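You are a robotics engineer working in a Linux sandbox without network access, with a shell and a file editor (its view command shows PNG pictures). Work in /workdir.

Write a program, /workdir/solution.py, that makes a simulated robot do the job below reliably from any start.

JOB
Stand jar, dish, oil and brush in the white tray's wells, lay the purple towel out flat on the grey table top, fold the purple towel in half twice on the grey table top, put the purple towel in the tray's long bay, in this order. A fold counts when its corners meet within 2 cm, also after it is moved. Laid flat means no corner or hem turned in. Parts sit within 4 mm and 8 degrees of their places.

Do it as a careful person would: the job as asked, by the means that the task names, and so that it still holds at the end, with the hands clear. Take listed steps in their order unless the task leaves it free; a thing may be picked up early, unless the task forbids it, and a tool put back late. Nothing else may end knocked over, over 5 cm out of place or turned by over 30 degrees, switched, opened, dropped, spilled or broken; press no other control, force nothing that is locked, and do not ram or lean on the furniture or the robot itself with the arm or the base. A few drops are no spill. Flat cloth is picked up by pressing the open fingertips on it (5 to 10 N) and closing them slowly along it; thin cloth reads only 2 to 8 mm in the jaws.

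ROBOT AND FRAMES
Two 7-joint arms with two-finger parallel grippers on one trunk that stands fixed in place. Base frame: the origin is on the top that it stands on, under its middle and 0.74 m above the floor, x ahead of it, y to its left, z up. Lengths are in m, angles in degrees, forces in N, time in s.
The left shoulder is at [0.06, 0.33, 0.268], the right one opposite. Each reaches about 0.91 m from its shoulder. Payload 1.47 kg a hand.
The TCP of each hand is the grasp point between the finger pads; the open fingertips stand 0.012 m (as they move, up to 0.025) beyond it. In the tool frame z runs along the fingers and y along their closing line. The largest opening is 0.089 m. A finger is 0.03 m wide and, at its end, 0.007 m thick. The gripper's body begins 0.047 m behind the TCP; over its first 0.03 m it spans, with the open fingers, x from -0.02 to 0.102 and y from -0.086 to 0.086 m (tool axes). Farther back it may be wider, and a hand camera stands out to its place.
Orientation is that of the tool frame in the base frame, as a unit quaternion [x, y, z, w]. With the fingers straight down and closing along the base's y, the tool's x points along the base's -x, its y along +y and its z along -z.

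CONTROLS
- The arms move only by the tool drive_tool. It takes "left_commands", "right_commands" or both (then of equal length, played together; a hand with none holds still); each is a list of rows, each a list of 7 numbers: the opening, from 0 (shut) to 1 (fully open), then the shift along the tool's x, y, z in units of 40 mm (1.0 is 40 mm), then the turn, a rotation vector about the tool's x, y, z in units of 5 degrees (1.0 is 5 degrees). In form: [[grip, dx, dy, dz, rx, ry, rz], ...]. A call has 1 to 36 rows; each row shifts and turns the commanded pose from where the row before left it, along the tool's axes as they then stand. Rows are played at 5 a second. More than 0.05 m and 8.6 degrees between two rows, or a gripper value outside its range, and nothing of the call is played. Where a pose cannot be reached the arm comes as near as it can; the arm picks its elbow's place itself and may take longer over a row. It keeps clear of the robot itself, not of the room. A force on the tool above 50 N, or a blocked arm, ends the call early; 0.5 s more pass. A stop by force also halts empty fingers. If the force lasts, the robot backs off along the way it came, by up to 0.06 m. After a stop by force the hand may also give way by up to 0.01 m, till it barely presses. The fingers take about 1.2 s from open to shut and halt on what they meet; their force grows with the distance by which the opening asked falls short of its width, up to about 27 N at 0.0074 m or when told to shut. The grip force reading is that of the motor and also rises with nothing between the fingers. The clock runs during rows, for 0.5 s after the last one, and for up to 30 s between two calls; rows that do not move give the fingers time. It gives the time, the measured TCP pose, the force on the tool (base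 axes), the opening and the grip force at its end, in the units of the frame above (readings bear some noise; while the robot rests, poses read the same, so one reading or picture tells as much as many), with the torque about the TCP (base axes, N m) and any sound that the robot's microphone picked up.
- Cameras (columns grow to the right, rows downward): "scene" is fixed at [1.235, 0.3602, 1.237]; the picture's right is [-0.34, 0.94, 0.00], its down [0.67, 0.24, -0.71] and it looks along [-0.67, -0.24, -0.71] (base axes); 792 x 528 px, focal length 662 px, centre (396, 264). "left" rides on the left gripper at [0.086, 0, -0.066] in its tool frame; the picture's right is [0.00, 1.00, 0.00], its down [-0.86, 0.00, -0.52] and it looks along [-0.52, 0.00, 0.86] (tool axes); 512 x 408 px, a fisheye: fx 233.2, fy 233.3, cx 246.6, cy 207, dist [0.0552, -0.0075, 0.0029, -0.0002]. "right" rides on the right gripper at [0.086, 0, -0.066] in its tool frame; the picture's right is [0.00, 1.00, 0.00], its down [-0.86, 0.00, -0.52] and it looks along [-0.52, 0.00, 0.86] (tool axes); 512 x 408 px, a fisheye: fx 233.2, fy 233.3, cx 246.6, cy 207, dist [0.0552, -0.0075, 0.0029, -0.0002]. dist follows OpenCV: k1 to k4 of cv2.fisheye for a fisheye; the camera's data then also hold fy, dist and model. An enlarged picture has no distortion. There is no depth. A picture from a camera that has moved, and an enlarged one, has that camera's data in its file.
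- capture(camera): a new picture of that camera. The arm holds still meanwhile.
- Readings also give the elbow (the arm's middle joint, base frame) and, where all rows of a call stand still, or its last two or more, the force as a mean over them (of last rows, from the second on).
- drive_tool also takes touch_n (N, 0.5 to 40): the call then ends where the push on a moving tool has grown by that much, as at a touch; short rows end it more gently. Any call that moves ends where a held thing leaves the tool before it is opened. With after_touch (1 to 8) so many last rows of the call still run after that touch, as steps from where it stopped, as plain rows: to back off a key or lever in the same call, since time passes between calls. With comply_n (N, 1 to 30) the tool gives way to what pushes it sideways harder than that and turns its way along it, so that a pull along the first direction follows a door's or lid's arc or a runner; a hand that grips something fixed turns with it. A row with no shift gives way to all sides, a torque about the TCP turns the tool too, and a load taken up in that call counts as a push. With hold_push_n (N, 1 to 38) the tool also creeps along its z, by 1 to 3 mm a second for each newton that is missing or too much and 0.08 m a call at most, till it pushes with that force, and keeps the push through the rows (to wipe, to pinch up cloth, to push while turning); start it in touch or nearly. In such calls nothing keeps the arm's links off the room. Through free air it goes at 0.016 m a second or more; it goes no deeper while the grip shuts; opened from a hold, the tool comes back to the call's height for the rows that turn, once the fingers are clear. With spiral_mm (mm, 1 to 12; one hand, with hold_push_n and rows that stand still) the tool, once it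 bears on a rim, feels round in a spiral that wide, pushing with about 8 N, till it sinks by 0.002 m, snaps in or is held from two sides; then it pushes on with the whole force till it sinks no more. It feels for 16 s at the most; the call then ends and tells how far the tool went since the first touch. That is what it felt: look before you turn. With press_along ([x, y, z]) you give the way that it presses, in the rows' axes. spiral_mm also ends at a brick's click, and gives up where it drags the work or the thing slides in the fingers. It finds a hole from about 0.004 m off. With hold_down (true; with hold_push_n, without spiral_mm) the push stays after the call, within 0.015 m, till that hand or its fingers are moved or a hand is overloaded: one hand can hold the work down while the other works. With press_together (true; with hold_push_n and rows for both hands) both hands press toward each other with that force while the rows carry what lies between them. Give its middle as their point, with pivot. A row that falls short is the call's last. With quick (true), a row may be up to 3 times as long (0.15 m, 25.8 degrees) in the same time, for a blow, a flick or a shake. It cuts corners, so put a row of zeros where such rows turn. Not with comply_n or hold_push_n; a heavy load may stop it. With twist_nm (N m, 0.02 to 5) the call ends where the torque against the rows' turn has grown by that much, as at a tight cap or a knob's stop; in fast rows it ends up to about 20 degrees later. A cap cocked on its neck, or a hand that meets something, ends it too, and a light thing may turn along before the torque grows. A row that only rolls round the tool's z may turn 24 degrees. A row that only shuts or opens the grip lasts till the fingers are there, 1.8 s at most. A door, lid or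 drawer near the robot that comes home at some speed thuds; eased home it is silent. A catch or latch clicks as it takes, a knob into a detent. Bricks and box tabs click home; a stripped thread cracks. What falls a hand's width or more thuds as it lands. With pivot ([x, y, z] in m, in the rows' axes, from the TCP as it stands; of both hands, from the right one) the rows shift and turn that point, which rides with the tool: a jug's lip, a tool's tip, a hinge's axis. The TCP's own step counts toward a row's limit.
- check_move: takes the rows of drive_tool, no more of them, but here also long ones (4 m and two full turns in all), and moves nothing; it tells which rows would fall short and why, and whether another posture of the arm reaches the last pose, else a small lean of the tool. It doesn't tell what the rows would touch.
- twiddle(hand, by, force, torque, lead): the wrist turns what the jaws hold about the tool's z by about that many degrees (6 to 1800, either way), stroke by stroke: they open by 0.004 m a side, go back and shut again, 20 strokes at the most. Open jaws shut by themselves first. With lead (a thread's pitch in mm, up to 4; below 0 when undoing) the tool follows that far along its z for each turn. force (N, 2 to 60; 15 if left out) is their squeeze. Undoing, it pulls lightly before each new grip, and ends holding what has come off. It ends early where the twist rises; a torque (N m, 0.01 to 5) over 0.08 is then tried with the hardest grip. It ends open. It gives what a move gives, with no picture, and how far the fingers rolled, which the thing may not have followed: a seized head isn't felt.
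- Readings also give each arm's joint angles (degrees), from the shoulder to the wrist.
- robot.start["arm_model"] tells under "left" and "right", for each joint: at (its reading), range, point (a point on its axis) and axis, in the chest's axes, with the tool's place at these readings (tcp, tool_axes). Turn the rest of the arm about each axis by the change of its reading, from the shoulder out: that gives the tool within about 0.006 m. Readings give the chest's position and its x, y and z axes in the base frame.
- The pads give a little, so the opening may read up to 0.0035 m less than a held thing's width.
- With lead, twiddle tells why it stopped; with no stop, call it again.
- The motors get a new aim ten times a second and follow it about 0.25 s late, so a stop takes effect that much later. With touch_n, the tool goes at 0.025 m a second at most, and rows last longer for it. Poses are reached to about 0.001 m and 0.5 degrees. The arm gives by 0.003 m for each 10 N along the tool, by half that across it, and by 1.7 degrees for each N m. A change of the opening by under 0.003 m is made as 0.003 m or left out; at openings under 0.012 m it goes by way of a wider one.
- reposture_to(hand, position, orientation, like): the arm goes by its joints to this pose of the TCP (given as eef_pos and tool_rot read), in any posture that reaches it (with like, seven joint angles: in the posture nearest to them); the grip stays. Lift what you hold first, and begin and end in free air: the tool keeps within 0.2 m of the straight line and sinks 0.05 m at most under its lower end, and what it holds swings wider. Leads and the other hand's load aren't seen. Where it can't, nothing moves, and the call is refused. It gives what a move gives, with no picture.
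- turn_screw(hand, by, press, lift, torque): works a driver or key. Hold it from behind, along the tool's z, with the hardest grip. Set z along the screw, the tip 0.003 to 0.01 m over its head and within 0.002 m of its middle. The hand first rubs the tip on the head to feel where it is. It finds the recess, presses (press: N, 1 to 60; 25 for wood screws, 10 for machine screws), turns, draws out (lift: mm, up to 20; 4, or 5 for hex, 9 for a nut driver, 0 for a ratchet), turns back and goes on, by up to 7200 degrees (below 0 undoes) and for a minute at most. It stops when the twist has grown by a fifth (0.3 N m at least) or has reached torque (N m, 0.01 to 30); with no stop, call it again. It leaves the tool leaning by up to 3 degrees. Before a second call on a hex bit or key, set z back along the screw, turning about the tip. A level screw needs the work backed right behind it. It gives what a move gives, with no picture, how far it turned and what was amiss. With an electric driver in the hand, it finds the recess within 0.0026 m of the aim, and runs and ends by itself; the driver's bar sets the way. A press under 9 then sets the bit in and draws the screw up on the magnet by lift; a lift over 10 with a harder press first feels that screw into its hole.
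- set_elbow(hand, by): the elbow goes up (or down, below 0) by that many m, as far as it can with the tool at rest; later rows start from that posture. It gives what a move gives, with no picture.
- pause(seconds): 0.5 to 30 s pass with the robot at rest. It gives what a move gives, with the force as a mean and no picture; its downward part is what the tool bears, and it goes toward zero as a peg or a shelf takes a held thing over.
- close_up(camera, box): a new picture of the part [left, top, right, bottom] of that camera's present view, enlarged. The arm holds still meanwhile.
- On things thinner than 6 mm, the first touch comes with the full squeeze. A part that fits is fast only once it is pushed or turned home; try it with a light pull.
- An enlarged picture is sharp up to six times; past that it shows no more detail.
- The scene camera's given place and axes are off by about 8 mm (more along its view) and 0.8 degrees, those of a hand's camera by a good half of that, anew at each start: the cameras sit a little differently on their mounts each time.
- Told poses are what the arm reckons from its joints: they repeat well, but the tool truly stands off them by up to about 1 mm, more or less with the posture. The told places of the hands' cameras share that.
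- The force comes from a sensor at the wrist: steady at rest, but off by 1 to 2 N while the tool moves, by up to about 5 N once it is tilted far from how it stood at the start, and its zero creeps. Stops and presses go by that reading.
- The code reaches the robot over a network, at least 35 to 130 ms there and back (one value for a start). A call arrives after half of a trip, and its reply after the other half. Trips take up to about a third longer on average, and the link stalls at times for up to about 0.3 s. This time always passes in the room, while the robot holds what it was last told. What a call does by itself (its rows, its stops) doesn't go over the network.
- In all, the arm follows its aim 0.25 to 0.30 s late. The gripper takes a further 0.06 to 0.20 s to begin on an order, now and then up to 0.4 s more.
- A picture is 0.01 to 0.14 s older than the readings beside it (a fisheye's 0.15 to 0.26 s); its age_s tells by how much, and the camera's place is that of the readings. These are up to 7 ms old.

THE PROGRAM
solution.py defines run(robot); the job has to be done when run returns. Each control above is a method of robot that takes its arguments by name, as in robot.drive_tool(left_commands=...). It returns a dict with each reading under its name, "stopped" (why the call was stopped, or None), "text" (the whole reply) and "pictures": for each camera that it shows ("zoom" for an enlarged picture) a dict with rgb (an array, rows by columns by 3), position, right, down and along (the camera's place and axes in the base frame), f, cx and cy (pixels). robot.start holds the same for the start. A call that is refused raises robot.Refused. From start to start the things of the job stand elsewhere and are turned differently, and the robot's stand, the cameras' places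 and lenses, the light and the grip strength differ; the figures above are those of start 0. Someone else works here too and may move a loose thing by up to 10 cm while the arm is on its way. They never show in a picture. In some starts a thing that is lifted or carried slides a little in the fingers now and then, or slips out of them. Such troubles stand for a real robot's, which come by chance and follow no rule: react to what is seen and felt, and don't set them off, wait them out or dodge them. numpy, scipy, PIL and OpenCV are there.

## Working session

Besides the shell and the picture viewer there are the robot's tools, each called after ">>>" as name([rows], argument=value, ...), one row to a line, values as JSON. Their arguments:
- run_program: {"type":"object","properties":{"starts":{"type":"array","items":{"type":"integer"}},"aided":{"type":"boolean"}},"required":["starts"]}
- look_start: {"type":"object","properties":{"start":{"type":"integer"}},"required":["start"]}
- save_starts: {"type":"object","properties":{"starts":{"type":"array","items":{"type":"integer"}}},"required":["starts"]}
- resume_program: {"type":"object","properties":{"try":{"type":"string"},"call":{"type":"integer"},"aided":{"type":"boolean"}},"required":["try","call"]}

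Start 0 reads:
time: 0.0
left_eef_pos: [0.4629, -0.0064, 0.3293]
left_tool_rot: [0.0, 1.0, 0.0, 0.0]
left_wrist_force: [0.0, 0.0, 0.0]
left_ft_torque: [0.0, 0.0, 0.0]
left_grip_width: 0.0887
left_gripper_force: 0.0
left_joint angles: [25.2, 9.6, 16.4, 89.0, -2.7, 81.8, -138.2]
left_elbow: [0.143, 0.2748, 0.549]
right_eef_pos: [0.1201, -0.7262, 0.3373]
right_tool_rot: [0.0, 1.0, 0.0, 0.0]
right_wrist_force: [0.0, 0.0, 0.0]
right_ft_torque: [0.0, 0.0, 0.0]
right_grip_width: 0.0887
right_gripper_force: 0.0
right_joint angles: [-79.3, -15.1, -1.8, 114.7, -0.5, 80.5, 99.1]
right_elbow: [0.054, -0.305, 0.5649]
chest position: [0.0002, -0.0001, 0.2679]
chest axes: [[1.0, 0.0, 0.0], [0.0, 1.0, 0.0], [0.0, 0.0, 1.0]]
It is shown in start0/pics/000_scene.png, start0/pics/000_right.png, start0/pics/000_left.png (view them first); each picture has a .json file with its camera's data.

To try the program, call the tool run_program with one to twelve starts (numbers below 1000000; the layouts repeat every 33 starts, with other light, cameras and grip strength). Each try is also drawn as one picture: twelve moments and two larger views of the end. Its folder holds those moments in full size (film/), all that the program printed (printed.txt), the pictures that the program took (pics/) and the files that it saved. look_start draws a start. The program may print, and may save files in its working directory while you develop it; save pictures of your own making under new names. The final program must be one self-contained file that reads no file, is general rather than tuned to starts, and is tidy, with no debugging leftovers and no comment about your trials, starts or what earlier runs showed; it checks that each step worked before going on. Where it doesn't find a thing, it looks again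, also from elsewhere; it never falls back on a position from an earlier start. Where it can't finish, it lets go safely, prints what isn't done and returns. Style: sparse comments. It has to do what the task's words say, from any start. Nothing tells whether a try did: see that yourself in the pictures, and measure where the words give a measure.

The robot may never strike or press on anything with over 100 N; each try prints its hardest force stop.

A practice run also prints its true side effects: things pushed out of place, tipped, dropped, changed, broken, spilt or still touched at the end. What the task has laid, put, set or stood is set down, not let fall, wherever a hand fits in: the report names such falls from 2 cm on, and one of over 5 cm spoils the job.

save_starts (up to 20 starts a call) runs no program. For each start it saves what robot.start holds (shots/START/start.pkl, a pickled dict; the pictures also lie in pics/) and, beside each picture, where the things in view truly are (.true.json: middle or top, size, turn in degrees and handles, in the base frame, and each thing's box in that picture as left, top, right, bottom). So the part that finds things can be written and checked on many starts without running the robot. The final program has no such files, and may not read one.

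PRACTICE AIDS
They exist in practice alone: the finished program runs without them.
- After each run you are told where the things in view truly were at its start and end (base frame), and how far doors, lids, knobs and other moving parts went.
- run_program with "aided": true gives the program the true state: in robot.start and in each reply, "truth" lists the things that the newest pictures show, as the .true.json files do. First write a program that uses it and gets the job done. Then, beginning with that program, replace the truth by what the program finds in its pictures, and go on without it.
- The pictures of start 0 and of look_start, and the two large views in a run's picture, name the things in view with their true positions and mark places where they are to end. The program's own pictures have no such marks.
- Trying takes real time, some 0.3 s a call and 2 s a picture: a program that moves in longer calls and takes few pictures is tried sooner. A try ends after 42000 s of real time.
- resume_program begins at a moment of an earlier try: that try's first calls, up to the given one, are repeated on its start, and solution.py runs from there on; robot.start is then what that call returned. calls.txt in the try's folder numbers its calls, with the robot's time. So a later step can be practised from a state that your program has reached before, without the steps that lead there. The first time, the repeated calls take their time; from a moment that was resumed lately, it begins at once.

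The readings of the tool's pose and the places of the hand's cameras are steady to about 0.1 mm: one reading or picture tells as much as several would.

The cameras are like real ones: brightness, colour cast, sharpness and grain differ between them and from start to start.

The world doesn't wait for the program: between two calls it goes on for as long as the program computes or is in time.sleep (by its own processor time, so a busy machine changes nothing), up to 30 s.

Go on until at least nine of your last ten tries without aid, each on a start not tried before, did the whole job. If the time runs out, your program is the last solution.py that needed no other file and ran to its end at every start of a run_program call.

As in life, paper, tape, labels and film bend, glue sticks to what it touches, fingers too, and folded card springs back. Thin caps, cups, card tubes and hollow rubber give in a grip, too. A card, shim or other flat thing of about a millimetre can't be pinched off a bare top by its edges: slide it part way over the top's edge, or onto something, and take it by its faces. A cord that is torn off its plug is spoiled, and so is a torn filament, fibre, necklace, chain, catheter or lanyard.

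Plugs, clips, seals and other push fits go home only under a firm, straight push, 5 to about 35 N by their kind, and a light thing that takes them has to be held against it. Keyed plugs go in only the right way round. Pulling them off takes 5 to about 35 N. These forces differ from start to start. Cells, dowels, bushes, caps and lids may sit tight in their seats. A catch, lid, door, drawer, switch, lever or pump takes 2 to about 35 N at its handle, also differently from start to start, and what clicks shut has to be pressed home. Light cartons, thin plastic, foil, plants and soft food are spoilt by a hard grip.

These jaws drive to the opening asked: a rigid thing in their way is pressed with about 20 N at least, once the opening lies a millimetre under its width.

```bash
cd /workdir; ls -laR . | head -50; for f in start0/pics/*.json; do echo $f; cat $f; echo; done; nproc; free -g; python3 -V; pip list 2>/dev/null
```

```text
.:
total 16
drwxr-xr-x  4 agent agent 4096 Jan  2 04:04 .
drwxr-xr-x 22 root  root  4096 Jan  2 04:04 ..
drwxr-xr-x  2 agent agent 4096 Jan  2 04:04 pics
drwxr-xr-x  3 agent agent 4096 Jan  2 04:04 start0

./pics:
total 8
drwxr-xr-x 2 agent agent 4096 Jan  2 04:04 .
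drwxr-xr-x 4 agent agent 4096 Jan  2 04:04 ..

./start0:
total 12
drwxr-xr-x 3 agent agent 4096 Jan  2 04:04 .
drwxr-xr-x 4 agent agent 4096 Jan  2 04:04 ..
drwxr-xr-x 2 agent agent 4096 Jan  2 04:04 pics

./start0/pics:
total 1116
drwxr-xr-x 2 agent agent   4096 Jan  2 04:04 .
drwxr-xr-x 3 agent agent   4096 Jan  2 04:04 ..
-rw-r--r-- 1 agent agent    270 Jan  1  1970 000_left.json
-rw-r--r-- 1 agent agent 289126 Jan  1  1970 000_left.png
-rw-r--r-- 1 agent agent    268 Jan  1  1970 000_right.json
-rw-r--r-- 1 agent agent 277978 Jan  1  1970 000_right.png
-rw-r--r-- 1 agent agent    194 Jan  1  1970 000_scene.json
-rw-r--r-- 1 agent agent 550455 Jan  1  1970 000_scene.png
start0/pics/000_left.json
{"position": [0.3759, -0.0063, 0.3948], "right": [-0.0011, 1.0, -0.0], "down": [0.8561, 0.001, 0.5168], "along": [0.5168, 0.0005, -0.8561], "f": 233.2, "cx": 246.6, "cy": 207.0, "fy": 233.3, "dist": [0.0552, -0.0075, 0.0029, -0.0002], "model": "fisheye", "age_s": 0.223}
start0/pics/000_right.json
{"position": [0.034, -0.7266, 0.4033], "right": [-0.0005, 1.0, 0.0006], "down": [0.856, 0.0002, 0.517], "along": [0.517, 0.0007, -0.856], "f": 233.2, "cx": 246.6, "cy": 207.0, "fy": 233.3, "dist": [0.0552, -0.0075, 0.0029, -0.0002], "model": "fisheye", "age_s": 0.244}
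start0/pics/000_scene.json
{"position": [1.235, 0.3602, 1.237], "right": [-0.3351, 0.9422, 0.0], "down": [0.6661, 0.2369, -0.7073], "along": [-0.6664, -0.237, -0.707], "f": 661.6, "cx": 396.0, "cy": 264.0, "age_s": 0.049}
2
               total        used        free      shared  buff/cache   available
Mem:               3           0           3           0           0           3
Swap:              0           0           0
Python 3.13.15
```

View /workdir/start0/pics/000_scene.png

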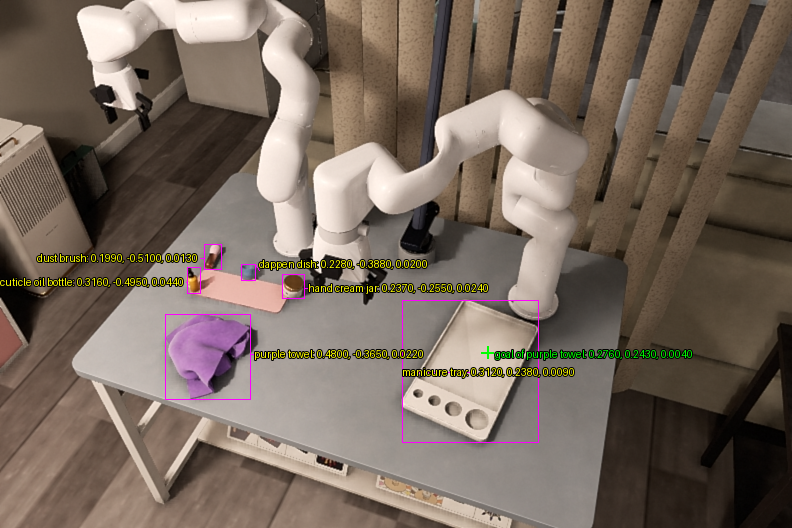

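View /workdir/start0/pics/000_left.png

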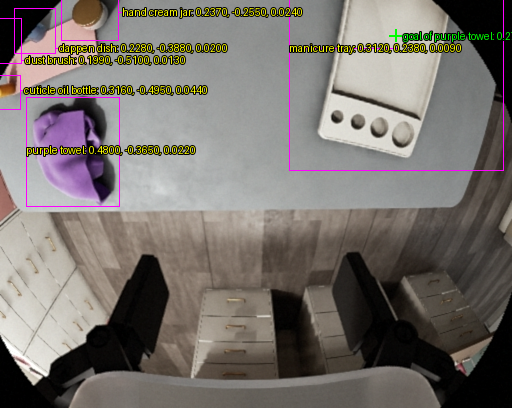

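View /workdir/start0/pics/000_right.png

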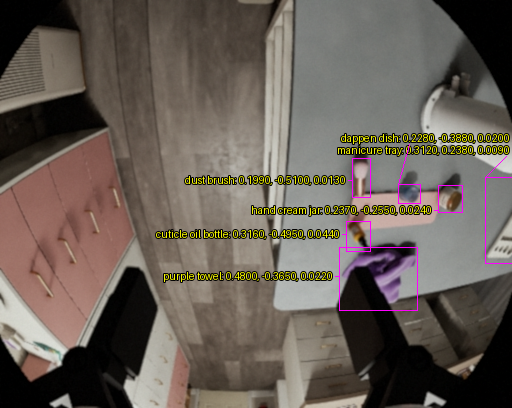

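>>> save_starts(starts=[0,1,2,3,4,5,6,7,8,9,10,11,12,13,14,15,16,17,18,19])

```text
shots/0: start.pkl, pics/000_scene.true.json, pics/000_right.true.json, pics/000_left.true.json
shots/1: start.pkl, pics/000_scene.true.json, pics/000_right.true.json, pics/000_left.true.json
shots/2: start.pkl, pics/000_scene.true.json, pics/000_right.true.json, pics/000_left.true.json
shots/3: start.pkl, pics/000_scene.true.json, pics/000_right.true.json, pics/000_left.true.json
shots/4: start.pkl, pics/000_scene.true.json, pics/000_right.true.json, pics/000_left.true.json
shots/5: start.pkl, pics/000_scene.true.json, pics/000_right.true.json, pics/000_left.true.json
shots/6: start.pkl, pics/000_scene.true.json, pics/000_right.true.json, pics/000_left.true.json
shots/7: start.pkl, pics/000_scene.true.json, pics/000_right.true.json, pics/000_left.true.json
shots/8: start.pkl, pics/000_scene.true.json, pics/000_right.true.json, pics/000_left.true.json
shots/9: start.pkl, pics/000_scene.true.json, pics/000_right.true.json, pics/000_left.true.json
shots/10: start.pkl, pics/000_scene.true.json, pics/000_right.true.json, pics/000_left.true.json
shots/11: start.pkl, pics/000_scene.true.json, pics/000_right.true.json, pics/000_left.true.json
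shots/12: start.pkl, pics/000_scene.true.json, pics/000_right.true.json, pics/000_left.true.json
shots/13: start.pkl, pics/000_scene.true.json, pics/000_right.true.json, pics/000_left.true.json
shots/14: start.pkl, pics/000_scene.true.json, pics/000_right.true.json, pics/000_left.true.json
shots/15: start.pkl, pics/000_scene.true.json, pics/000_right.true.json, pics/000_left.true.json
shots/16: start.pkl, pics/000_scene.true.json, pics/000_right.true.json, pics/000_left.true.json
shots/17: start.pkl, pics/000_scene.true.json, pics/000_right.true.json, pics/000_left.true.json
shots/18: start.pkl, pics/000_scene.true.json, pics/000_right.true.json, pics/000_left.true.json
shots/19: start.pkl, pics/000_scene.true.json, pics/000_right.true.json, pics/000_left.true.json
```

```bash
cd /workdir; ls shots/0 shots/0/pics; cat shots/0/pics/000_scene.true.json; echo; python3 -c "
import pickle
d=pickle.load(open('shots/0/start.pkl','rb'))
for k,v in d.items():
    if k=='pictures':
        for c,p in v.items(): print(c,{a:(b.shape if a=='rgb' else b) for a,b in p.items()})
    else: print(k,v)
import cv2,scipy,numpy,PIL
print(cv2.__version__,scipy.__version__,numpy.__version__)
"; python3 -c "import matplotlib" ; python3 -c "import mujoco"; python3 -c "import torch"; python3 -c "import sklearn"; which gcc g++ cc
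```

```text
shots/0:
pics
start.pkl

shots/0/pics:
000_left.json
000_left.png
000_left.true.json
000_right.json
000_right.png
000_right.true.json
000_scene.json
000_scene.png
000_scene.true.json
{"time_s": 0.0, "things": [{"name": "manicure tray", "centre": [0.312, 0.238, 0.009], "size": [0.2, 0.35, 0.018], "yaw": -98.0, "tilt": 0, "foot_top_z": [0.0, 0.018], "box": [402, 300, 538, 442]}, {"name": "hand cream jar", "centre": [0.237, -0.255, 0.024], "size": [0.05, 0.05, 0.038], "yaw": 22.0, "tilt": 13, "foot_top_z": [-0.002, 0.05], "box": [282, 274, 304, 298]}, {"name": "dappen dish", "centre": [0.228, -0.388, 0.02], "size": [0.036, 0.036, 0.03], "yaw": -107.0, "tilt": 20, "foot_top_z": [-0.002, 0.042], "box": [241, 264, 255, 280]}, {"name": "cuticle oil bottle", "centre": [0.316, -0.495, 0.044], "size": [0.026, 0.026, 0.076], "yaw": 0.0, "tilt": 0, "foot_top_z": [0.006, 0.082], "box": [187, 267, 200, 293]}, {"name": "dust brush", "centre": [0.199, -0.51, 0.013], "size": [0.029, 0.029, 0.076], "yaw": -85.0, "tilt": 86, "foot_top_z": [-0.009, 0.035], "box": [204, 244, 221, 269]}, {"name": "purple towel", "centre": [0.48, -0.365, 0.022], "corners": [[0.403, -0.446, 0.005], [0.48, -0.478, 0.003], [0.597, -0.316, 0.003], [0.4, -0.291, 0.027]], "top_z": 0.053, "own_corners": [[0.4, -0.291, 0.027], [0.607, -0.33, 0.004], [0.48, -0.478, 0.003], [0.477, -0.289, 0.007]], "lies_open": 0.27, "box": [165, 314, 250, 399]}, {"name": "grey table top", "top": [0.225, -0.05, 0.0], "size": [1.18, 0.78], "yaw": 90.0}, {"name": "tray's long bay", "top": [0.276, 0.243, 0.004], "size": [0.19, 0.266], "yaw": -98.0}]}
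stopped None
text time: 0.0
left_eef_pos: [0.4629, -0.0064, 0.3293]
left_tool_rot: [0.0, 1.0, 0.0, 0.0]
left_wrist_force: [0.0, 0.0, 0.0]
left_ft_torque: [0.0, 0.0, 0.0]
left_grip_width: 0.0887
left_gripper_force: 0.0
left_joint angles: [25.2, 9.6, 16.4, 89.0, -2.7, 81.8, -138.2]
left_elbow: [0.143, 0.2748, 0.549]
right_eef_pos: [0.1201, -0.7262, 0.3373]
right_tool_rot: [0.0, 1.0, 0.0, 0.0]
right_wrist_force: [0.0, 0.0, 0.0]
right_ft_torque: [0.0, 0.0, 0.0]
right_grip_width: 0.0887
right_gripper_force: 0.0
right_joint angles: [-79.3, -15.1, -1.8, 114.7, -0.5, 80.5, 99.1]
right_elbow: [0.054, -0.305, 0.5649]
chest position: [0.0002, -0.0001, 0.2679]
chest axes: [[1.0, 0.0, 0.0], [0.0, 1.0, 0.0], [0.0, 0.0, 1.0]]
time 0.0
left_eef_pos [0.4629, -0.0064, 0.3293]
left_tool_rot [0.0, 1.0, 0.0, 0.0]
left_wrist_force [0.0, 0.0, 0.0]
left_ft_torque [0.0, 0.0, 0.0]
left_grip_width 0.0887
left_gripper_force 0.0
left_joint angles [25.2, 9.6, 16.4, 89.0, -2.7, 81.8, -138.2]
left_elbow [0.143, 0.2748, 0.549]
right_eef_pos [0.1201, -0.7262, 0.3373]
right_tool_rot [0.0, 1.0, 0.0, 0.0]
right_wrist_force [0.0, 0.0, 0.0]
right_ft_torque [0.0, 0.0, 0.0]
right_grip_width 0.0887
right_gripper_force 0.0
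right_joint angles [-79.3, -15.1, -1.8, 114.7, -0.5, 80.5, 99.1]
right_elbow [0.054, -0.305, 0.5649]
chest position [0.0002, -0.0001, 0.2679]
chest axes [[1.0, 0.0, 0.0], [0.0, 1.0, 0.0], [0.0, 0.0, 1.0]]
scene {'position': array([1.235 , 0.3602, 1.237 ]), 'right': array([-0.3351,  0.9422,  0.    ]), 'down': array([ 0.6661,  0.2369, -0.7073]), 'along': array([-0.6664, -0.237 , -0.707 ]), 'f': 661.6, 'cx': 396.0, 'cy': 264.0, 'age_s': 0.049, 'rgb': (528, 792, 3)}
right {'position': array([ 0.034 , -0.7266,  0.4033]), 'right': array([-5.e-04,  1.e+00,  6.e-04]), 'down': array([8.56e-01, 2.00e-04, 5.17e-01]), 'along': array([ 5.17e-01,  7.00e-04, -8.56e-01]), 'f': 233.2, 'cx': 246.6, 'cy': 207.0, 'fy': 233.3, 'dist': array([ 0.0552, -0.0075,  0.0029, -0.0002]), 'model': 'fisheye', 'age_s': 0.244, 'rgb': (408, 512, 3)}
left {'position': array([ 0.3759, -0.0063,  0.3948]), 'right': array([-0.0011,  1.    , -0.    ]), 'down': array([0.8561, 0.001 , 0.5168]), 'along': array([ 5.168e-01,  5.000e-04, -8.561e-01]), 'f': 233.2, 'cx': 246.6, 'cy': 207.0, 'fy': 233.3, 'dist': array([ 0.0552, -0.0075,  0.0029, -0.0002]), 'model': 'fisheye', 'age_s': 0.223, 'rgb': (408, 512, 3)}
arm_model {'left': {'at': [25.2, 9.6, 16.4, 89.04, -2.73, 81.75, -138.19], 'range': [[-175.0, 175.0], [-116.0, 118.0], [-175.0, 175.0], [-3.0, 181.0], [-175.0, 175.0], [-95.0, 178.0], [-175.0, 175.0]], 'point': [[0.06, 0.33, 0.0], [0.06, 0.33, 0.0], [0.1042, 0.3092, 0.2889], [0.1428, 0.2746, 0.2805], [0.4063, 0.0441, 0.308], [0.4063, 0.0441, 0.308], [0.463, -0.0065, 0.211]], 'axis': [[0.0, 0.0, -1.0], [0.4258, 0.9048, 0.0], [-0.1508, 0.071, -0.986], [0.6605, 0.7494, -0.0471], [-0.738, 0.6594, 0.1434], [0.6663, 0.7457, 0.0], [0.0, 0.0, 1.0]], 'slides': [False, False, False, False, False, False, False], 'tcp': [0.463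, -0.0065, 0.0613], 'tool_axes': [[-1.0, -0.0005, 0.0], [-0.0005, 1.0, 0.0], [0.0, 0.0, -1.0]]}, 'right': {'at': [-79.28, -15.15, -1.8, 114.68, -0.46, 80.49, 99.06], 'range': [[-175.0, 175.0], [-116.0, 118.0], [-175.0, 175.0], [-3.0, 181.0], [-175.0, 175.0], [-95.0, 178.0], [-175.0, 175.0]], 'point': [[0.06, -0.33, 0.0], [0.06, -0.33, 0.0], [0.0458, -0.2548, 0.2829], [0.0536, -0.3049, 0.2966], [0.1082, -0.6512, 0.3162], [0.1082, -0.6512, 0.3162], [0.1201, -0.7262, 0.2192]], 'axis': [[0.0, 0.0, 1.0], [0.9825, 0.186, 0.0], [-0.0486, 0.2567, 0.9653], [0.9877, 0.1562, 0.0082], [0.1553, -0.9738, -0.1658], [0.9875, 0.1575, 0.0003], [0.0002, 0.0006, -1.0]], 'slides': [False, False, False, False, False, False, False], 'tcp': [0.1202, -0.7261, 0.0694], 'tool_axes': [[-1.0, 0.0, -0.0002], [0.0, 1.0, 0.0006], [0.0002, 0.0006, -1.0]]}}
4.12.0 1.16.1 2.3.5Traceback (most recent call last):
  File "<string>", line 1, in <module>
    import matplotlib
ModuleNotFoundError: No module named 'matplotlib'
Traceback (most recent call last):
  File "<string>", line 1, in <module>
    import torch
ModuleNotFoundError: No module named 'torch'
Traceback (most recent call last):
  File "<string>", line 1, in <module>
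    import sklearn
ModuleNotFoundError: No module named 'sklearn'
which: no gcc in (/usr/local/sbin:/usr/local/bin:/usr/sbin:/usr/bin:/sbin:/bin)
which: no g++ in (/usr/local/sbin:/usr/local/bin:/usr/sbin:/usr/bin:/sbin:/bin)
which: no cc in (/usr/local/sbin:/usr/local/bin:/usr/sbin:/usr/bin:/sbin:/bin)
```

>>> save_starts(starts=[20,21,22,23,24,25,26,27,28,29,30,31,32,33,34,35,36,37,38,39])

```text
shots/20: start.pkl, pics/000_scene.true.json, pics/000_right.true.json, pics/000_left.true.json
shots/21: start.pkl, pics/000_scene.true.json, pics/000_right.true.json, pics/000_left.true.json
shots/22: start.pkl, pics/000_scene.true.json, pics/000_right.true.json, pics/000_left.true.json
shots/23: start.pkl, pics/000_scene.true.json, pics/000_right.true.json, pics/000_left.true.json
shots/24: start.pkl, pics/000_scene.true.json, pics/000_right.true.json, pics/000_left.true.json
shots/25: start.pkl, pics/000_scene.true.json, pics/000_right.true.json, pics/000_left.true.json
shots/26: start.pkl, pics/000_scene.true.json, pics/000_right.true.json, pics/000_left.true.json
shots/27: start.pkl, pics/000_scene.true.json, pics/000_right.true.json, pics/000_left.true.json
shots/28: start.pkl, pics/000_scene.true.json, pics/000_right.true.json, pics/000_left.true.json
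shots/29: start.pkl, pics/000_scene.true.json, pics/000_right.true.json, pics/000_left.true.json
shots/30: start.pkl, pics/000_scene.true.json, pics/000_right.true.json, pics/000_left.true.json
shots/31: start.pkl, pics/000_scene.true.json, pics/000_right.true.json, pics/000_left.true.json
shots/32: start.pkl, pics/000_scene.true.json, pics/000_right.true.json, pics/000_left.true.json
shots/33: start.pkl, pics/000_scene.true.json, pics/000_right.true.json, pics/000_left.true.json
shots/34: start.pkl, pics/000_scene.true.json, pics/000_right.true.json, pics/000_left.true.json
shots/35: start.pkl, pics/000_scene.true.json, pics/000_right.true.json, pics/000_left.true.json
shots/36: start.pkl, pics/000_scene.true.json, pics/000_right.true.json, pics/000_left.true.json
shots/37: start.pkl, pics/000_scene.true.json, pics/000_right.true.json, pics/000_left.true.json
shots/38: start.pkl, pics/000_scene.true.json, pics/000_right.true.json, pics/000_left.true.json
shots/39: start.pkl, pics/000_scene.true.json, pics/000_right.true.json, pics/000_left.true.json
```

```bash
cd /workdir; mkdir -p tmp; cat > tmp/montage.py <<'E'
import sys,cv2,numpy as np
def montage(ims,cols,labels=None):
    h=max(i.shape[0] for i in ims); w=max(i.shape[1] for i in ims)
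    rows=(len(ims)+cols-1)//cols
    M=np.zeros((rows*h,cols*w,3),np.uint8)
    for k,i in enumerate(ims):
        r,c=divmod(k,cols); M[r*h:r*h+i.shape[0],c*w:c*w+i.shape[1]]=i
        if labels: cv2.putText(M,str(labels[k]),(c*w+4,r*h+16),0,0.55,(0,255,255),1,cv2.LINE_AA)
    return M
E
python3 - <<'E'
import sys; sys.path.insert(0,'tmp')
from montage import *
import json
for b in range(3):
    ss=list(range(b*12,b*12+12))
    ims=[cv2.imread(f'shots/{s}/pics/000_scene.png')[130:500,40:700] for s in ss]
    cv2.imwrite(f'tmp/m{b}.jpg',montage(ims,3,ss))
for s in range(40):
    T=json.load(open(f'shots/{s}/pics/000_scene.true.json'))['things']
    print(s)
    for t in T:
        if s<12 or t['name'] in('manicure tray',): print('   ',{k:v for k,v in t.items() if k not in('box','corners')})
E
```

```text
0
    {'name': 'manicure tray', 'centre': [0.312, 0.238, 0.009], 'size': [0.2, 0.35, 0.018], 'yaw': -98.0, 'tilt': 0, 'foot_top_z': [0.0, 0.018]}
    {'name': 'hand cream jar', 'centre': [0.237, -0.255, 0.024], 'size': [0.05, 0.05, 0.038], 'yaw': 22.0, 'tilt': 13, 'foot_top_z': [-0.002, 0.05]}
    {'name': 'dappen dish', 'centre': [0.228, -0.388, 0.02], 'size': [0.036, 0.036, 0.03], 'yaw': -107.0, 'tilt': 20, 'foot_top_z': [-0.002, 0.042]}
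    {'name': 'cuticle oil bottle', 'centre': [0.316, -0.495, 0.044], 'size': [0.026, 0.026, 0.076], 'yaw': 0.0, 'tilt': 0, 'foot_top_z': [0.006, 0.082]}
    {'name': 'dust brush', 'centre': [0.199, -0.51, 0.013], 'size': [0.029, 0.029, 0.076], 'yaw': -85.0, 'tilt': 86, 'foot_top_z': [-0.009, 0.035]}
    {'name': 'purple towel', 'centre': [0.48, -0.365, 0.022], 'top_z': 0.053, 'own_corners': [[0.4, -0.291, 0.027], [0.607, -0.33, 0.004], [0.48, -0.478, 0.003], [0.477, -0.289, 0.007]], 'lies_open': 0.27}
    {'name': 'grey table top', 'top': [0.225, -0.05, 0.0], 'size': [1.18, 0.78], 'yaw': 90.0}
    {'name': "tray's long bay", 'top': [0.276, 0.243, 0.004], 'size': [0.19, 0.266], 'yaw': -98.0}
1
    {'name': 'manicure tray', 'centre': [0.381, 0.318, 0.009], 'size': [0.2, 0.35, 0.018], 'yaw': 128.0, 'tilt': 0, 'foot_top_z': [0.0, 0.018]}
    {'name': 'hand cream jar', 'centre': [0.305, -0.239, 0.024], 'size': [0.05, 0.05, 0.038], 'yaw': 135.0, 'tilt': 14, 'foot_top_z': [-0.003, 0.051]}
    {'name': 'dappen dish', 'centre': [0.221, -0.237, 0.019], 'size': [0.036, 0.036, 0.03], 'yaw': -144.0, 'tilt': 17, 'foot_top_z': [-0.003, 0.041]}
    {'name': 'cuticle oil bottle', 'centre': [0.24, -0.321, 0.044], 'size': [0.026, 0.026, 0.076], 'yaw': -180.0, 'tilt': 0, 'foot_top_z': [0.006, 0.082]}
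    {'name': 'dust brush', 'centre': [0.353, -0.425, 0.012], 'size': [0.029, 0.029, 0.076], 'yaw': 86.0, 'tilt': 86, 'foot_top_z': [-0.008, 0.032]}
    {'name': 'purple towel', 'centre': [0.481, -0.392, 0.022], 'top_z': 0.053, 'own_corners': [[0.407, -0.31, 0.027], [0.61, -0.367, 0.004], [0.471, -0.505, 0.003], [0.484, -0.315, 0.007]], 'lies_open': 0.27}
    {'name': 'grey table top', 'top': [0.225, -0.05, 0.0], 'size': [1.18, 0.78], 'yaw': 90.0}
    {'name': "tray's long bay", 'top': [0.41, 0.34, 0.004], 'size': [0.19, 0.266], 'yaw': 128.0}
    {'name': 'care board', 'centre': [0.265, -0.37, 0.003], 'size': [0.25, 0.09, 0.006], 'yaw': 90.0, 'tilt': 0, 'foot_top_z': [0.0, 0.006]}
2
    {'name': 'manicure tray', 'centre': [0.451, 0.306, 0.009], 'size': [0.2, 0.35, 0.018], 'yaw': 164.0, 'tilt': 0, 'foot_top_z': [0.0, 0.018]}
    {'name': 'hand cream jar', 'centre': [0.268, -0.288, 0.025], 'size': [0.05, 0.05, 0.038], 'yaw': 87.0, 'tilt': 0, 'foot_top_z': [0.006, 0.044]}
    {'name': 'dappen dish', 'centre': [0.299, -0.407, 0.021], 'size': [0.036, 0.036, 0.03], 'yaw': 96.0, 'tilt': 0, 'foot_top_z': [0.006, 0.036]}
    {'name': 'cuticle oil bottle', 'centre': [0.247, -0.351, 0.044], 'size': [0.026, 0.026, 0.076], 'yaw': 55.0, 'tilt': 0, 'foot_top_z': [0.006, 0.082]}
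    {'name': 'dust brush', 'centre': [0.174, -0.485, 0.012], 'size': [0.029, 0.029, 0.076], 'yaw': 73.0, 'tilt': 86, 'foot_top_z': [-0.008, 0.032]}
    {'name': 'purple towel', 'centre': [0.473, -0.371, 0.022], 'top_z': 0.053, 'own_corners': [[0.4, -0.289, 0.027], [0.603, -0.349, 0.004], [0.461, -0.484, 0.003], [0.477, -0.295, 0.007]], 'lies_open': 0.28}
    {'name': 'grey table top', 'top': [0.225, -0.05, 0.0], 'size': [1.18, 0.78], 'yaw': 90.0}
    {'name': "tray's long bay", 'top': [0.461, 0.341, 0.004], 'size': [0.19, 0.266], 'yaw': 164.0}
    {'name': 'care board', 'centre': [0.263, -0.373, 0.003], 'size': [0.25, 0.09, 0.006], 'yaw': 87.0, 'tilt': 0, 'foot_top_z': [0.0, 0.006]}
3
    {'name': 'manicure tray', 'centre': [0.359, 0.288, 0.009], 'size': [0.2, 0.35, 0.018], 'yaw': -176.0, 'tilt': 0, 'foot_top_z': [0.0, 0.018]}
    {'name': 'hand cream jar', 'centre': [0.303, -0.252, 0.024], 'size': [0.05, 0.05, 0.038], 'yaw': 85.0, 'tilt': 13, 'foot_top_z': [-0.001, 0.049]}
    {'name': 'dappen dish', 'centre': [0.298, -0.496, 0.021], 'size': [0.036, 0.036, 0.03], 'yaw': -130.0, 'tilt': 0, 'foot_top_z': [0.006, 0.036]}
    {'name': 'cuticle oil bottle', 'centre': [0.29, -0.441, 0.044], 'size': [0.026, 0.026, 0.076], 'yaw': -80.0, 'tilt': 0, 'foot_top_z': [0.006, 0.082]}
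    {'name': 'dust brush', 'centre': [0.214, -0.353, 0.038], 'size': [0.029, 0.029, 0.076], 'yaw': 13.0, 'tilt': 0, 'foot_top_z': [0.0, 0.076]}
    {'name': 'purple towel', 'centre': [0.45, -0.299, 0.022], 'top_z': 0.053, 'own_corners': [[0.372, -0.222, 0.027], [0.578, -0.267, 0.004], [0.447, -0.412, 0.003], [0.449, -0.222, 0.007]], 'lies_open': 0.27}
    {'name': 'grey table top', 'top': [0.225, -0.05, 0.0], 'size': [1.18, 0.78], 'yaw': 90.0}
    {'name': "tray's long bay", 'top': [0.357, 0.324, 0.004], 'size': [0.19, 0.266], 'yaw': -176.0}
4
    {'name': 'manicure tray', 'centre': [0.322, 0.293, 0.009], 'size': [0.2, 0.35, 0.018], 'yaw': -109.0, 'tilt': 0, 'foot_top_z': [0.0, 0.018]}
    {'name': 'hand cream jar', 'centre': [0.225, -0.28, 0.025], 'size': [0.05, 0.05, 0.038], 'yaw': 108.0, 'tilt': 0, 'foot_top_z': [0.006, 0.044]}
    {'name': 'dappen dish', 'centre': [0.232, -0.465, 0.02], 'size': [0.036, 0.036, 0.03], 'yaw': 86.0, 'tilt': 20, 'foot_top_z': [-0.002, 0.042]}
    {'name': 'cuticle oil bottle', 'centre': [0.21, -0.355, 0.044], 'size': [0.026, 0.026, 0.076], 'yaw': 161.0, 'tilt': 0, 'foot_top_z': [0.006, 0.082]}
    {'name': 'dust brush', 'centre': [0.296, -0.449, 0.044], 'size': [0.029, 0.029, 0.076], 'yaw': -155.0, 'tilt': 0, 'foot_top_z': [0.006, 0.082]}
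    {'name': 'purple towel', 'centre': [0.451, -0.332, 0.022], 'top_z': 0.053, 'own_corners': [[0.358, -0.274, 0.027], [0.57, -0.274, 0.004], [0.472, -0.444, 0.003], [0.434, -0.258, 0.007]], 'lies_open': 0.27}
    {'name': 'grey table top', 'top': [0.225, -0.05, 0.0], 'size': [1.18, 0.78], 'yaw': 90.0}
    {'name': "tray's long bay", 'top': [0.288, 0.304, 0.004], 'size': [0.19, 0.266], 'yaw': -109.0}
5
    {'name': 'manicure tray', 'centre': [0.352, 0.275, 0.009], 'size': [0.2, 0.35, 0.018], 'yaw': -164.0, 'tilt': 0, 'foot_top_z': [0.0, 0.018]}
    {'name': 'hand cream jar', 'centre': [0.303, -0.233, 0.024], 'size': [0.05, 0.05, 0.038], 'yaw': 0.0, 'tilt': 14, 'foot_top_z': [-0.001, 0.049]}
    {'name': 'dappen dish', 'centre': [0.294, -0.327, 0.021], 'size': [0.036, 0.036, 0.03], 'yaw': -174.0, 'tilt': 0, 'foot_top_z': [0.006, 0.036]}
    {'name': 'cuticle oil bottle', 'centre': [0.236, -0.318, 0.044], 'size': [0.026, 0.026, 0.076], 'yaw': 121.0, 'tilt': 0, 'foot_top_z': [0.006, 0.082]}
    {'name': 'dust brush', 'centre': [0.242, -0.455, 0.044], 'size': [0.029, 0.029, 0.076], 'yaw': 85.0, 'tilt': 0, 'foot_top_z': [0.006, 0.082]}
    {'name': 'purple towel', 'centre': [0.446, -0.392, 0.022], 'top_z': 0.053, 'own_corners': [[0.361, -0.324, 0.027], [0.571, -0.348, 0.004], [0.454, -0.505, 0.003], [0.438, -0.317, 0.007]], 'lies_open': 0.27}
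    {'name': 'grey table top', 'top': [0.225, -0.05, 0.0], 'size': [1.18, 0.78], 'yaw': 90.0}
    {'name': "tray's long bay", 'top': [0.342, 0.31, 0.004], 'size': [0.19, 0.266], 'yaw': -164.0}
    {'name': 'care board', 'centre': [0.25, -0.36, 0.003], 'size': [0.25, 0.09, 0.006], 'yaw': 85.0, 'tilt': 0, 'foot_top_z': [0.0, 0.006]}
6
    {'name': 'manicure tray', 'centre': [0.351, 0.305, 0.009], 'size': [0.2, 0.35, 0.018], 'yaw': -156.0, 'tilt': 0, 'foot_top_z': [0.0, 0.018]}
    {'name': 'hand cream jar', 'centre': [0.309, -0.33, 0.023], 'size': [0.05, 0.05, 0.038], 'yaw': -167.0, 'tilt': 11, 'foot_top_z': [-0.001, 0.047]}
    {'name': 'dappen dish', 'centre': [0.208, -0.439, 0.019], 'size': [0.036, 0.036, 0.03], 'yaw': -94.0, 'tilt': 16, 'foot_top_z': [-0.001, 0.039]}
    {'name': 'cuticle oil bottle', 'centre': [0.221, -0.29, 0.044], 'size': [0.026, 0.026, 0.076], 'yaw': -7.0, 'tilt': 0, 'foot_top_z': [0.006, 0.082]}
    {'name': 'dust brush', 'centre': [0.263, -0.44, 0.044], 'size': [0.029, 0.029, 0.076], 'yaw': 95.0, 'tilt': 0, 'foot_top_z': [0.006, 0.082]}
    {'name': 'purple towel', 'centre': [0.478, -0.366, 0.022], 'top_z': 0.053, 'own_corners': [[0.41, -0.28, 0.027], [0.609, -0.349, 0.004], [0.462, -0.478, 0.003], [0.486, -0.29, 0.007]], 'lies_open': 0.27}
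    {'name': 'grey table top', 'top': [0.225, -0.05, 0.0], 'size': [1.18, 0.78], 'yaw': 90.0}
    {'name': "tray's long bay", 'top': [0.336, 0.338, 0.004], 'size': [0.19, 0.266], 'yaw': -156.0}
7
    {'name': 'manicure tray', 'centre': [0.397, 0.309, 0.009], 'size': [0.2, 0.35, 0.018], 'yaw': 33.0, 'tilt': 0, 'foot_top_z': [0.0, 0.018]}
    {'name': 'hand cream jar', 'centre': [0.214, -0.238, 0.024], 'size': [0.05, 0.05, 0.038], 'yaw': 135.0, 'tilt': 13, 'foot_top_z': [-0.003, 0.05]}
    {'name': 'dappen dish', 'centre': [0.239, -0.335, 0.021], 'size': [0.036, 0.036, 0.03], 'yaw': 76.0, 'tilt': 0, 'foot_top_z': [0.006, 0.036]}
    {'name': 'cuticle oil bottle', 'centre': [0.34, -0.42, 0.013], 'size': [0.026, 0.026, 0.076], 'yaw': -91.0, 'tilt': 90, 'foot_top_z': [-0.004, 0.031]}
    {'name': 'dust brush', 'centre': [0.216, -0.474, 0.044], 'size': [0.029, 0.029, 0.076], 'yaw': -154.0, 'tilt': 0, 'foot_top_z': [0.006, 0.082]}
    {'name': 'purple towel', 'centre': [0.471, -0.399, 0.022], 'top_z': 0.053, 'own_corners': [[0.374, -0.348, 0.027], [0.585, -0.331, 0.004], [0.501, -0.508, 0.003], [0.448, -0.326, 0.007]], 'lies_open': 0.27}
    {'name': 'grey table top', 'top': [0.225, -0.05, 0.0], 'size': [1.18, 0.78], 'yaw': 90.0}
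    {'name': "tray's long bay", 'top': [0.416, 0.278, 0.004], 'size': [0.19, 0.266], 'yaw': 33.0}
    {'name': 'care board', 'centre': [0.242, -0.37, 0.003], 'size': [0.25, 0.09, 0.006], 'yaw': 91.0, 'tilt': 0, 'foot_top_z': [0.0, 0.006]}
8
    {'name': 'manicure tray', 'centre': [0.355, 0.228, 0.009], 'size': [0.2, 0.35, 0.018], 'yaw': -92.0, 'tilt': 0, 'foot_top_z': [0.0, 0.018]}
    {'name': 'hand cream jar', 'centre': [0.284, -0.233, 0.023], 'size': [0.05, 0.05, 0.038], 'yaw': -111.0, 'tilt': 11, 'foot_top_z': [-0.002, 0.048]}
    {'name': 'dappen dish', 'centre': [0.275, -0.4, 0.021], 'size': [0.036, 0.036, 0.03], 'yaw': -103.0, 'tilt': 0, 'foot_top_z': [0.006, 0.036]}
    {'name': 'cuticle oil bottle', 'centre': [0.224, -0.48, 0.044], 'size': [0.026, 0.026, 0.076], 'yaw': -179.0, 'tilt': 0, 'foot_top_z': [0.006, 0.082]}
    {'name': 'dust brush', 'centre': [0.29, -0.303, 0.044], 'size': [0.029, 0.029, 0.076], 'yaw': -143.0, 'tilt': 0, 'foot_top_z': [0.006, 0.082]}
    {'name': 'purple towel', 'centre': [0.45, -0.348, 0.022], 'top_z': 0.053, 'own_corners': [[0.364, -0.281, 0.027], [0.574, -0.303, 0.004], [0.46, -0.461, 0.003], [0.441, -0.273, 0.007]], 'lies_open': 0.27}
    {'name': 'grey table top', 'top': [0.225, -0.05, 0.0], 'size': [1.18, 0.78], 'yaw': 90.0}
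    {'name': "tray's long bay", 'top': [0.319, 0.23, 0.004], 'size': [0.19, 0.266], 'yaw': -92.0}
    {'name': 'care board', 'centre': [0.265, -0.37, 0.003], 'size': [0.25, 0.09, 0.006], 'yaw': 90.0, 'tilt': 0, 'foot_top_z': [0.0, 0.006]}
9
    {'name': 'manicure tray', 'centre': [0.366, 0.306, 0.009], 'size': [0.2, 0.35, 0.018], 'yaw': -130.0, 'tilt': 0, 'foot_top_z': [0.0, 0.018]}
    {'name': 'hand cream jar', 'centre': [0.224, -0.309, 0.025], 'size': [0.05, 0.05, 0.038], 'yaw': 15.0, 'tilt': 0, 'foot_top_z': [0.006, 0.044]}
    {'name': 'dappen dish', 'centre': [0.245, -0.386, 0.021], 'size': [0.036, 0.036, 0.03], 'yaw': 177.0, 'tilt': 0, 'foot_top_z': [0.006, 0.036]}
    {'name': 'cuticle oil bottle', 'centre': [0.181, -0.524, 0.013], 'size': [0.026, 0.026, 0.076], 'yaw': -90.0, 'tilt': 90, 'foot_top_z': [-0.002, 0.028]}
    {'name': 'dust brush', 'centre': [0.318, -0.395, 0.038], 'size': [0.029, 0.029, 0.076], 'yaw': -108.0, 'tilt': 0, 'foot_top_z': [0.0, 0.076]}
    {'name': 'purple towel', 'centre': [0.48, -0.375, 0.022], 'top_z': 0.053, 'own_corners': [[0.395, -0.306, 0.027], [0.605, -0.331, 0.004], [0.488, -0.488, 0.003], [0.472, -0.299, 0.007]], 'lies_open': 0.27}
    {'name': 'grey table top', 'top': [0.225, -0.05, 0.0], 'size': [1.18, 0.78], 'yaw': 90.0}
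    {'name': "tray's long bay", 'top': [0.338, 0.329, 0.004], 'size': [0.19, 0.266], 'yaw': -130.0}
    {'name': 'care board', 'centre': [0.26, -0.381, 0.003], 'size': [0.25, 0.09, 0.006], 'yaw': 94.0, 'tilt': 0, 'foot_top_z': [0.0, 0.006]}
10
    {'name': 'manicure tray', 'centre': [0.32, 0.268, 0.009], 'size': [0.2, 0.35, 0.018], 'yaw': -116.0, 'tilt': 0, 'foot_top_z': [0.0, 0.018]}
    {'name': 'hand cream jar', 'centre': [0.272, -0.26, 0.025], 'size': [0.05, 0.05, 0.038], 'yaw': 85.0, 'tilt': 0, 'foot_top_z': [0.006, 0.044]}
    {'name': 'dappen dish', 'centre': [0.221, -0.374, 0.021], 'size': [0.036, 0.036, 0.03], 'yaw': 59.0, 'tilt': 0, 'foot_top_z': [0.006, 0.036]}
    {'name': 'cuticle oil bottle', 'centre': [0.179, -0.241, 0.013], 'size': [0.026, 0.026, 0.076], 'yaw': 86.0, 'tilt': 90, 'foot_top_z': [-0.003, 0.029]}
    {'name': 'dust brush', 'centre': [0.297, -0.463, 0.044], 'size': [0.029, 0.029, 0.076], 'yaw': -113.0, 'tilt': 0, 'foot_top_z': [0.006, 0.082]}
    {'name': 'purple towel', 'centre': [0.46, -0.417, 0.022], 'top_z': 0.053, 'own_corners': [[0.388, -0.335, 0.027], [0.59, -0.395, 0.004], [0.448, -0.53, 0.003], [0.465, -0.341, 0.007]], 'lies_open': 0.27}
    {'name': 'grey table top', 'top': [0.225, -0.05, 0.0], 'size': [1.18, 0.78], 'yaw': 90.0}
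    {'name': "tray's long bay", 'top': [0.287, 0.284, 0.004], 'size': [0.19, 0.266], 'yaw': -116.0}
11
    {'name': 'manicure tray', 'centre': [0.339, 0.3, 0.009], 'size': [0.2, 0.35, 0.018], 'yaw': -110.0, 'tilt': 0, 'foot_top_z': [0.0, 0.018]}
    {'name': 'hand cream jar', 'centre': [0.287, -0.246, 0.025], 'size': [0.05, 0.05, 0.038], 'yaw': -173.0, 'tilt': 0, 'foot_top_z': [0.006, 0.044]}
    {'name': 'dappen dish', 'centre': [0.237, -0.384, 0.021], 'size': [0.036, 0.036, 0.03], 'yaw': -84.0, 'tilt': 0, 'foot_top_z': [0.006, 0.036]}
    {'name': 'cuticle oil bottle', 'centre': [0.174, -0.322, 0.013], 'size': [0.026, 0.026, 0.076], 'yaw': 94.0, 'tilt': 90, 'foot_top_z': [-0.003, 0.029]}
    {'name': 'dust brush', 'centre': [0.267, -0.531, 0.012], 'size': [0.029, 0.029, 0.076], 'yaw': 13.0, 'tilt': 86, 'foot_top_z': [-0.008, 0.032]}
    {'name': 'purple towel', 'centre': [0.468, -0.441, 0.022], 'top_z': 0.053, 'own_corners': [[0.39, -0.364, 0.027], [0.596, -0.411, 0.004], [0.463, -0.554, 0.003], [0.468, -0.365, 0.007]], 'lies_open': 0.27}
    {'name': 'grey table top', 'top': [0.225, -0.05, 0.0], 'size': [1.18, 0.78], 'yaw': 90.0}
    {'name': "tray's long bay", 'top': [0.305, 0.312, 0.004], 'size': [0.19, 0.266], 'yaw': -110.0}
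    {'name': 'care board', 'centre': [0.272, -0.368, 0.003], 'size': [0.25, 0.09, 0.006], 'yaw': 91.0, 'tilt': 0, 'foot_top_z': [0.0, 0.006]}
12
    {'name': 'manicure tray', 'centre': [0.436, 0.254, 0.009], 'size': [0.2, 0.35, 0.018], 'yaw': -1.0, 'tilt': 0, 'foot_top_z': [0.0, 0.018]}
13
    {'name': 'manicure tray', 'centre': [0.408, 0.282, 0.009], 'size': [0.2, 0.35, 0.018], 'yaw': 33.0, 'tilt': 0, 'foot_top_z': [0.0, 0.018]}
14
    {'name': 'manicure tray', 'centre': [0.393, 0.223, 0.009], 'size': [0.2, 0.35, 0.018], 'yaw': -100.0, 'tilt': 0, 'foot_top_z': [0.0, 0.018]}
15
    {'name': 'manicure tray', 'centre': [0.323, 0.262, 0.009], 'size': [0.2, 0.35, 0.018], 'yaw': 1.0, 'tilt': 0, 'foot_top_z': [0.0, 0.018]}
16
    {'name': 'manicure tray', 'centre': [0.358, 0.274, 0.009], 'size': [0.2, 0.35, 0.018], 'yaw': -3.0, 'tilt': 0, 'foot_top_z': [0.0, 0.018]}
17
    {'name': 'manicure tray', 'centre': [0.388, 0.267, 0.009], 'size': [0.2, 0.35, 0.018], 'yaw': -119.0, 'tilt': 0, 'foot_top_z': [0.0, 0.018]}
18
    {'name': 'manicure tray', 'centre': [0.355, 0.313, 0.009], 'size': [0.2, 0.35, 0.018], 'yaw': 155.0, 'tilt': 0, 'foot_top_z': [0.0, 0.018]}
19
    {'name': 'manicure tray', 'centre': [0.383, 0.299, 0.009], 'size': [0.2, 0.35, 0.018], 'yaw': -16.0, 'tilt': 0, 'foot_top_z': [0.0, 0.018]}
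20
    {'name': 'manicure tray', 'centre': [0.399, 0.369, 0.009], 'size': [0.2, 0.35, 0.018], 'yaw': -176.0, 'tilt': 0, 'foot_top_z': [0.0, 0.018]}
21
    {'name': 'manicure tray', 'centre': [0.347, 0.269, 0.009], 'size': [0.2, 0.35, 0.018], 'yaw': -161.0, 'tilt': 0, 'foot_top_z': [0.0, 0.018]}
22
    {'name': 'manicure tray', 'centre': [0.338, 0.302, 0.009], 'size': [0.2, 0.35, 0.018], 'yaw': 4.0, 'tilt': 0, 'foot_top_z': [0.0, 0.018]}
23
    {'name': 'manicure tray', 'centre': [0.336, 0.333, 0.009], 'size': [0.2, 0.35, 0.018], 'yaw': -133.0, 'tilt': 0, 'foot_top_z': [0.0, 0.018]}
24
    {'name': 'manicure tray', 'centre': [0.437, 0.32, 0.009], 'size': [0.2, 0.35, 0.018], 'yaw': -153.0, 'tilt': 0, 'foot_top_z': [0.0, 0.018]}
25
    {'name': 'manicure tray', 'centre': [0.416, 0.28, 0.009], 'size': [0.2, 0.35, 0.018], 'yaw': 171.0, 'tilt': 0, 'foot_top_z': [0.0, 0.018]}
26
    {'name': 'manicure tray', 'centre': [0.39, 0.304, 0.009], 'size': [0.2, 0.35, 0.018], 'yaw': 139.0, 'tilt': 0, 'foot_top_z': [0.0, 0.018]}
27
    {'name': 'manicure tray', 'centre': [0.314, 0.195, 0.009], 'size': [0.2, 0.35, 0.018], 'yaw': -82.0, 'tilt': 0, 'foot_top_z': [0.0, 0.018]}
28
    {'name': 'manicure tray', 'centre': [0.364, 0.305, 0.009], 'size': [0.2, 0.35, 0.018], 'yaw': -146.0, 'tilt': 0, 'foot_top_z': [0.0, 0.018]}
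29
    {'name': 'manicure tray', 'centre': [0.338, 0.238, 0.009], 'size': [0.2, 0.35, 0.018], 'yaw': -99.0, 'tilt': 0, 'foot_top_z': [0.0, 0.018]}
30
    {'name': 'manicure tray', 'centre': [0.414, 0.279, 0.009], 'size': [0.2, 0.35, 0.018], 'yaw': 159.0, 'tilt': 0, 'foot_top_z': [0.0, 0.018]}
31
    {'name': 'manicure tray', 'centre': [0.383, 0.263, 0.009], 'size': [0.2, 0.35, 0.018], 'yaw': -69.0, 'tilt': 0, 'foot_top_z': [0.0, 0.018]}
32
    {'name': 'manicure tray', 'centre': [0.326, 0.255, 0.009], 'size': [0.2, 0.35, 0.018], 'yaw': -55.0, 'tilt': 0, 'foot_top_z': [0.0, 0.018]}
33
    {'name': 'manicure tray', 'centre': [0.312, 0.238, 0.009], 'size': [0.2, 0.35, 0.018], 'yaw': -98.0, 'tilt': 0, 'foot_top_z': [0.0, 0.018]}
34
    {'name': 'manicure tray', 'centre': [0.381, 0.318, 0.009], 'size': [0.2, 0.35, 0.018], 'yaw': 128.0, 'tilt': 0, 'foot_top_z': [0.0, 0.018]}
35
    {'name': 'manicure tray', 'centre': [0.451, 0.306, 0.009], 'size': [0.2, 0.35, 0.018], 'yaw': 164.0, 'tilt': 0, 'foot_top_z': [0.0, 0.018]}
36
    {'name': 'manicure tray', 'centre': [0.359, 0.288, 0.009], 'size': [0.2, 0.35, 0.018], 'yaw': -176.0, 'tilt': 0, 'foot_top_z': [0.0, 0.018]}
37
    {'name': 'manicure tray', 'centre': [0.322, 0.293, 0.009], 'size': [0.2, 0.35, 0.018], 'yaw': -109.0, 'tilt': 0, 'foot_top_z': [0.0, 0.018]}
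38
    {'name': 'manicure tray', 'centre': [0.352, 0.275, 0.009], 'size': [0.2, 0.35, 0.018], 'yaw': -164.0, 'tilt': 0, 'foot_top_z': [0.0, 0.018]}
39
    {'name': 'manicure tray', 'centre': [0.35, 0.305, 0.009], 'size': [0.2, 0.35, 0.018], 'yaw': -156.0, 'tilt': 0, 'foot_top_z': [0.0, 0.018]}
```

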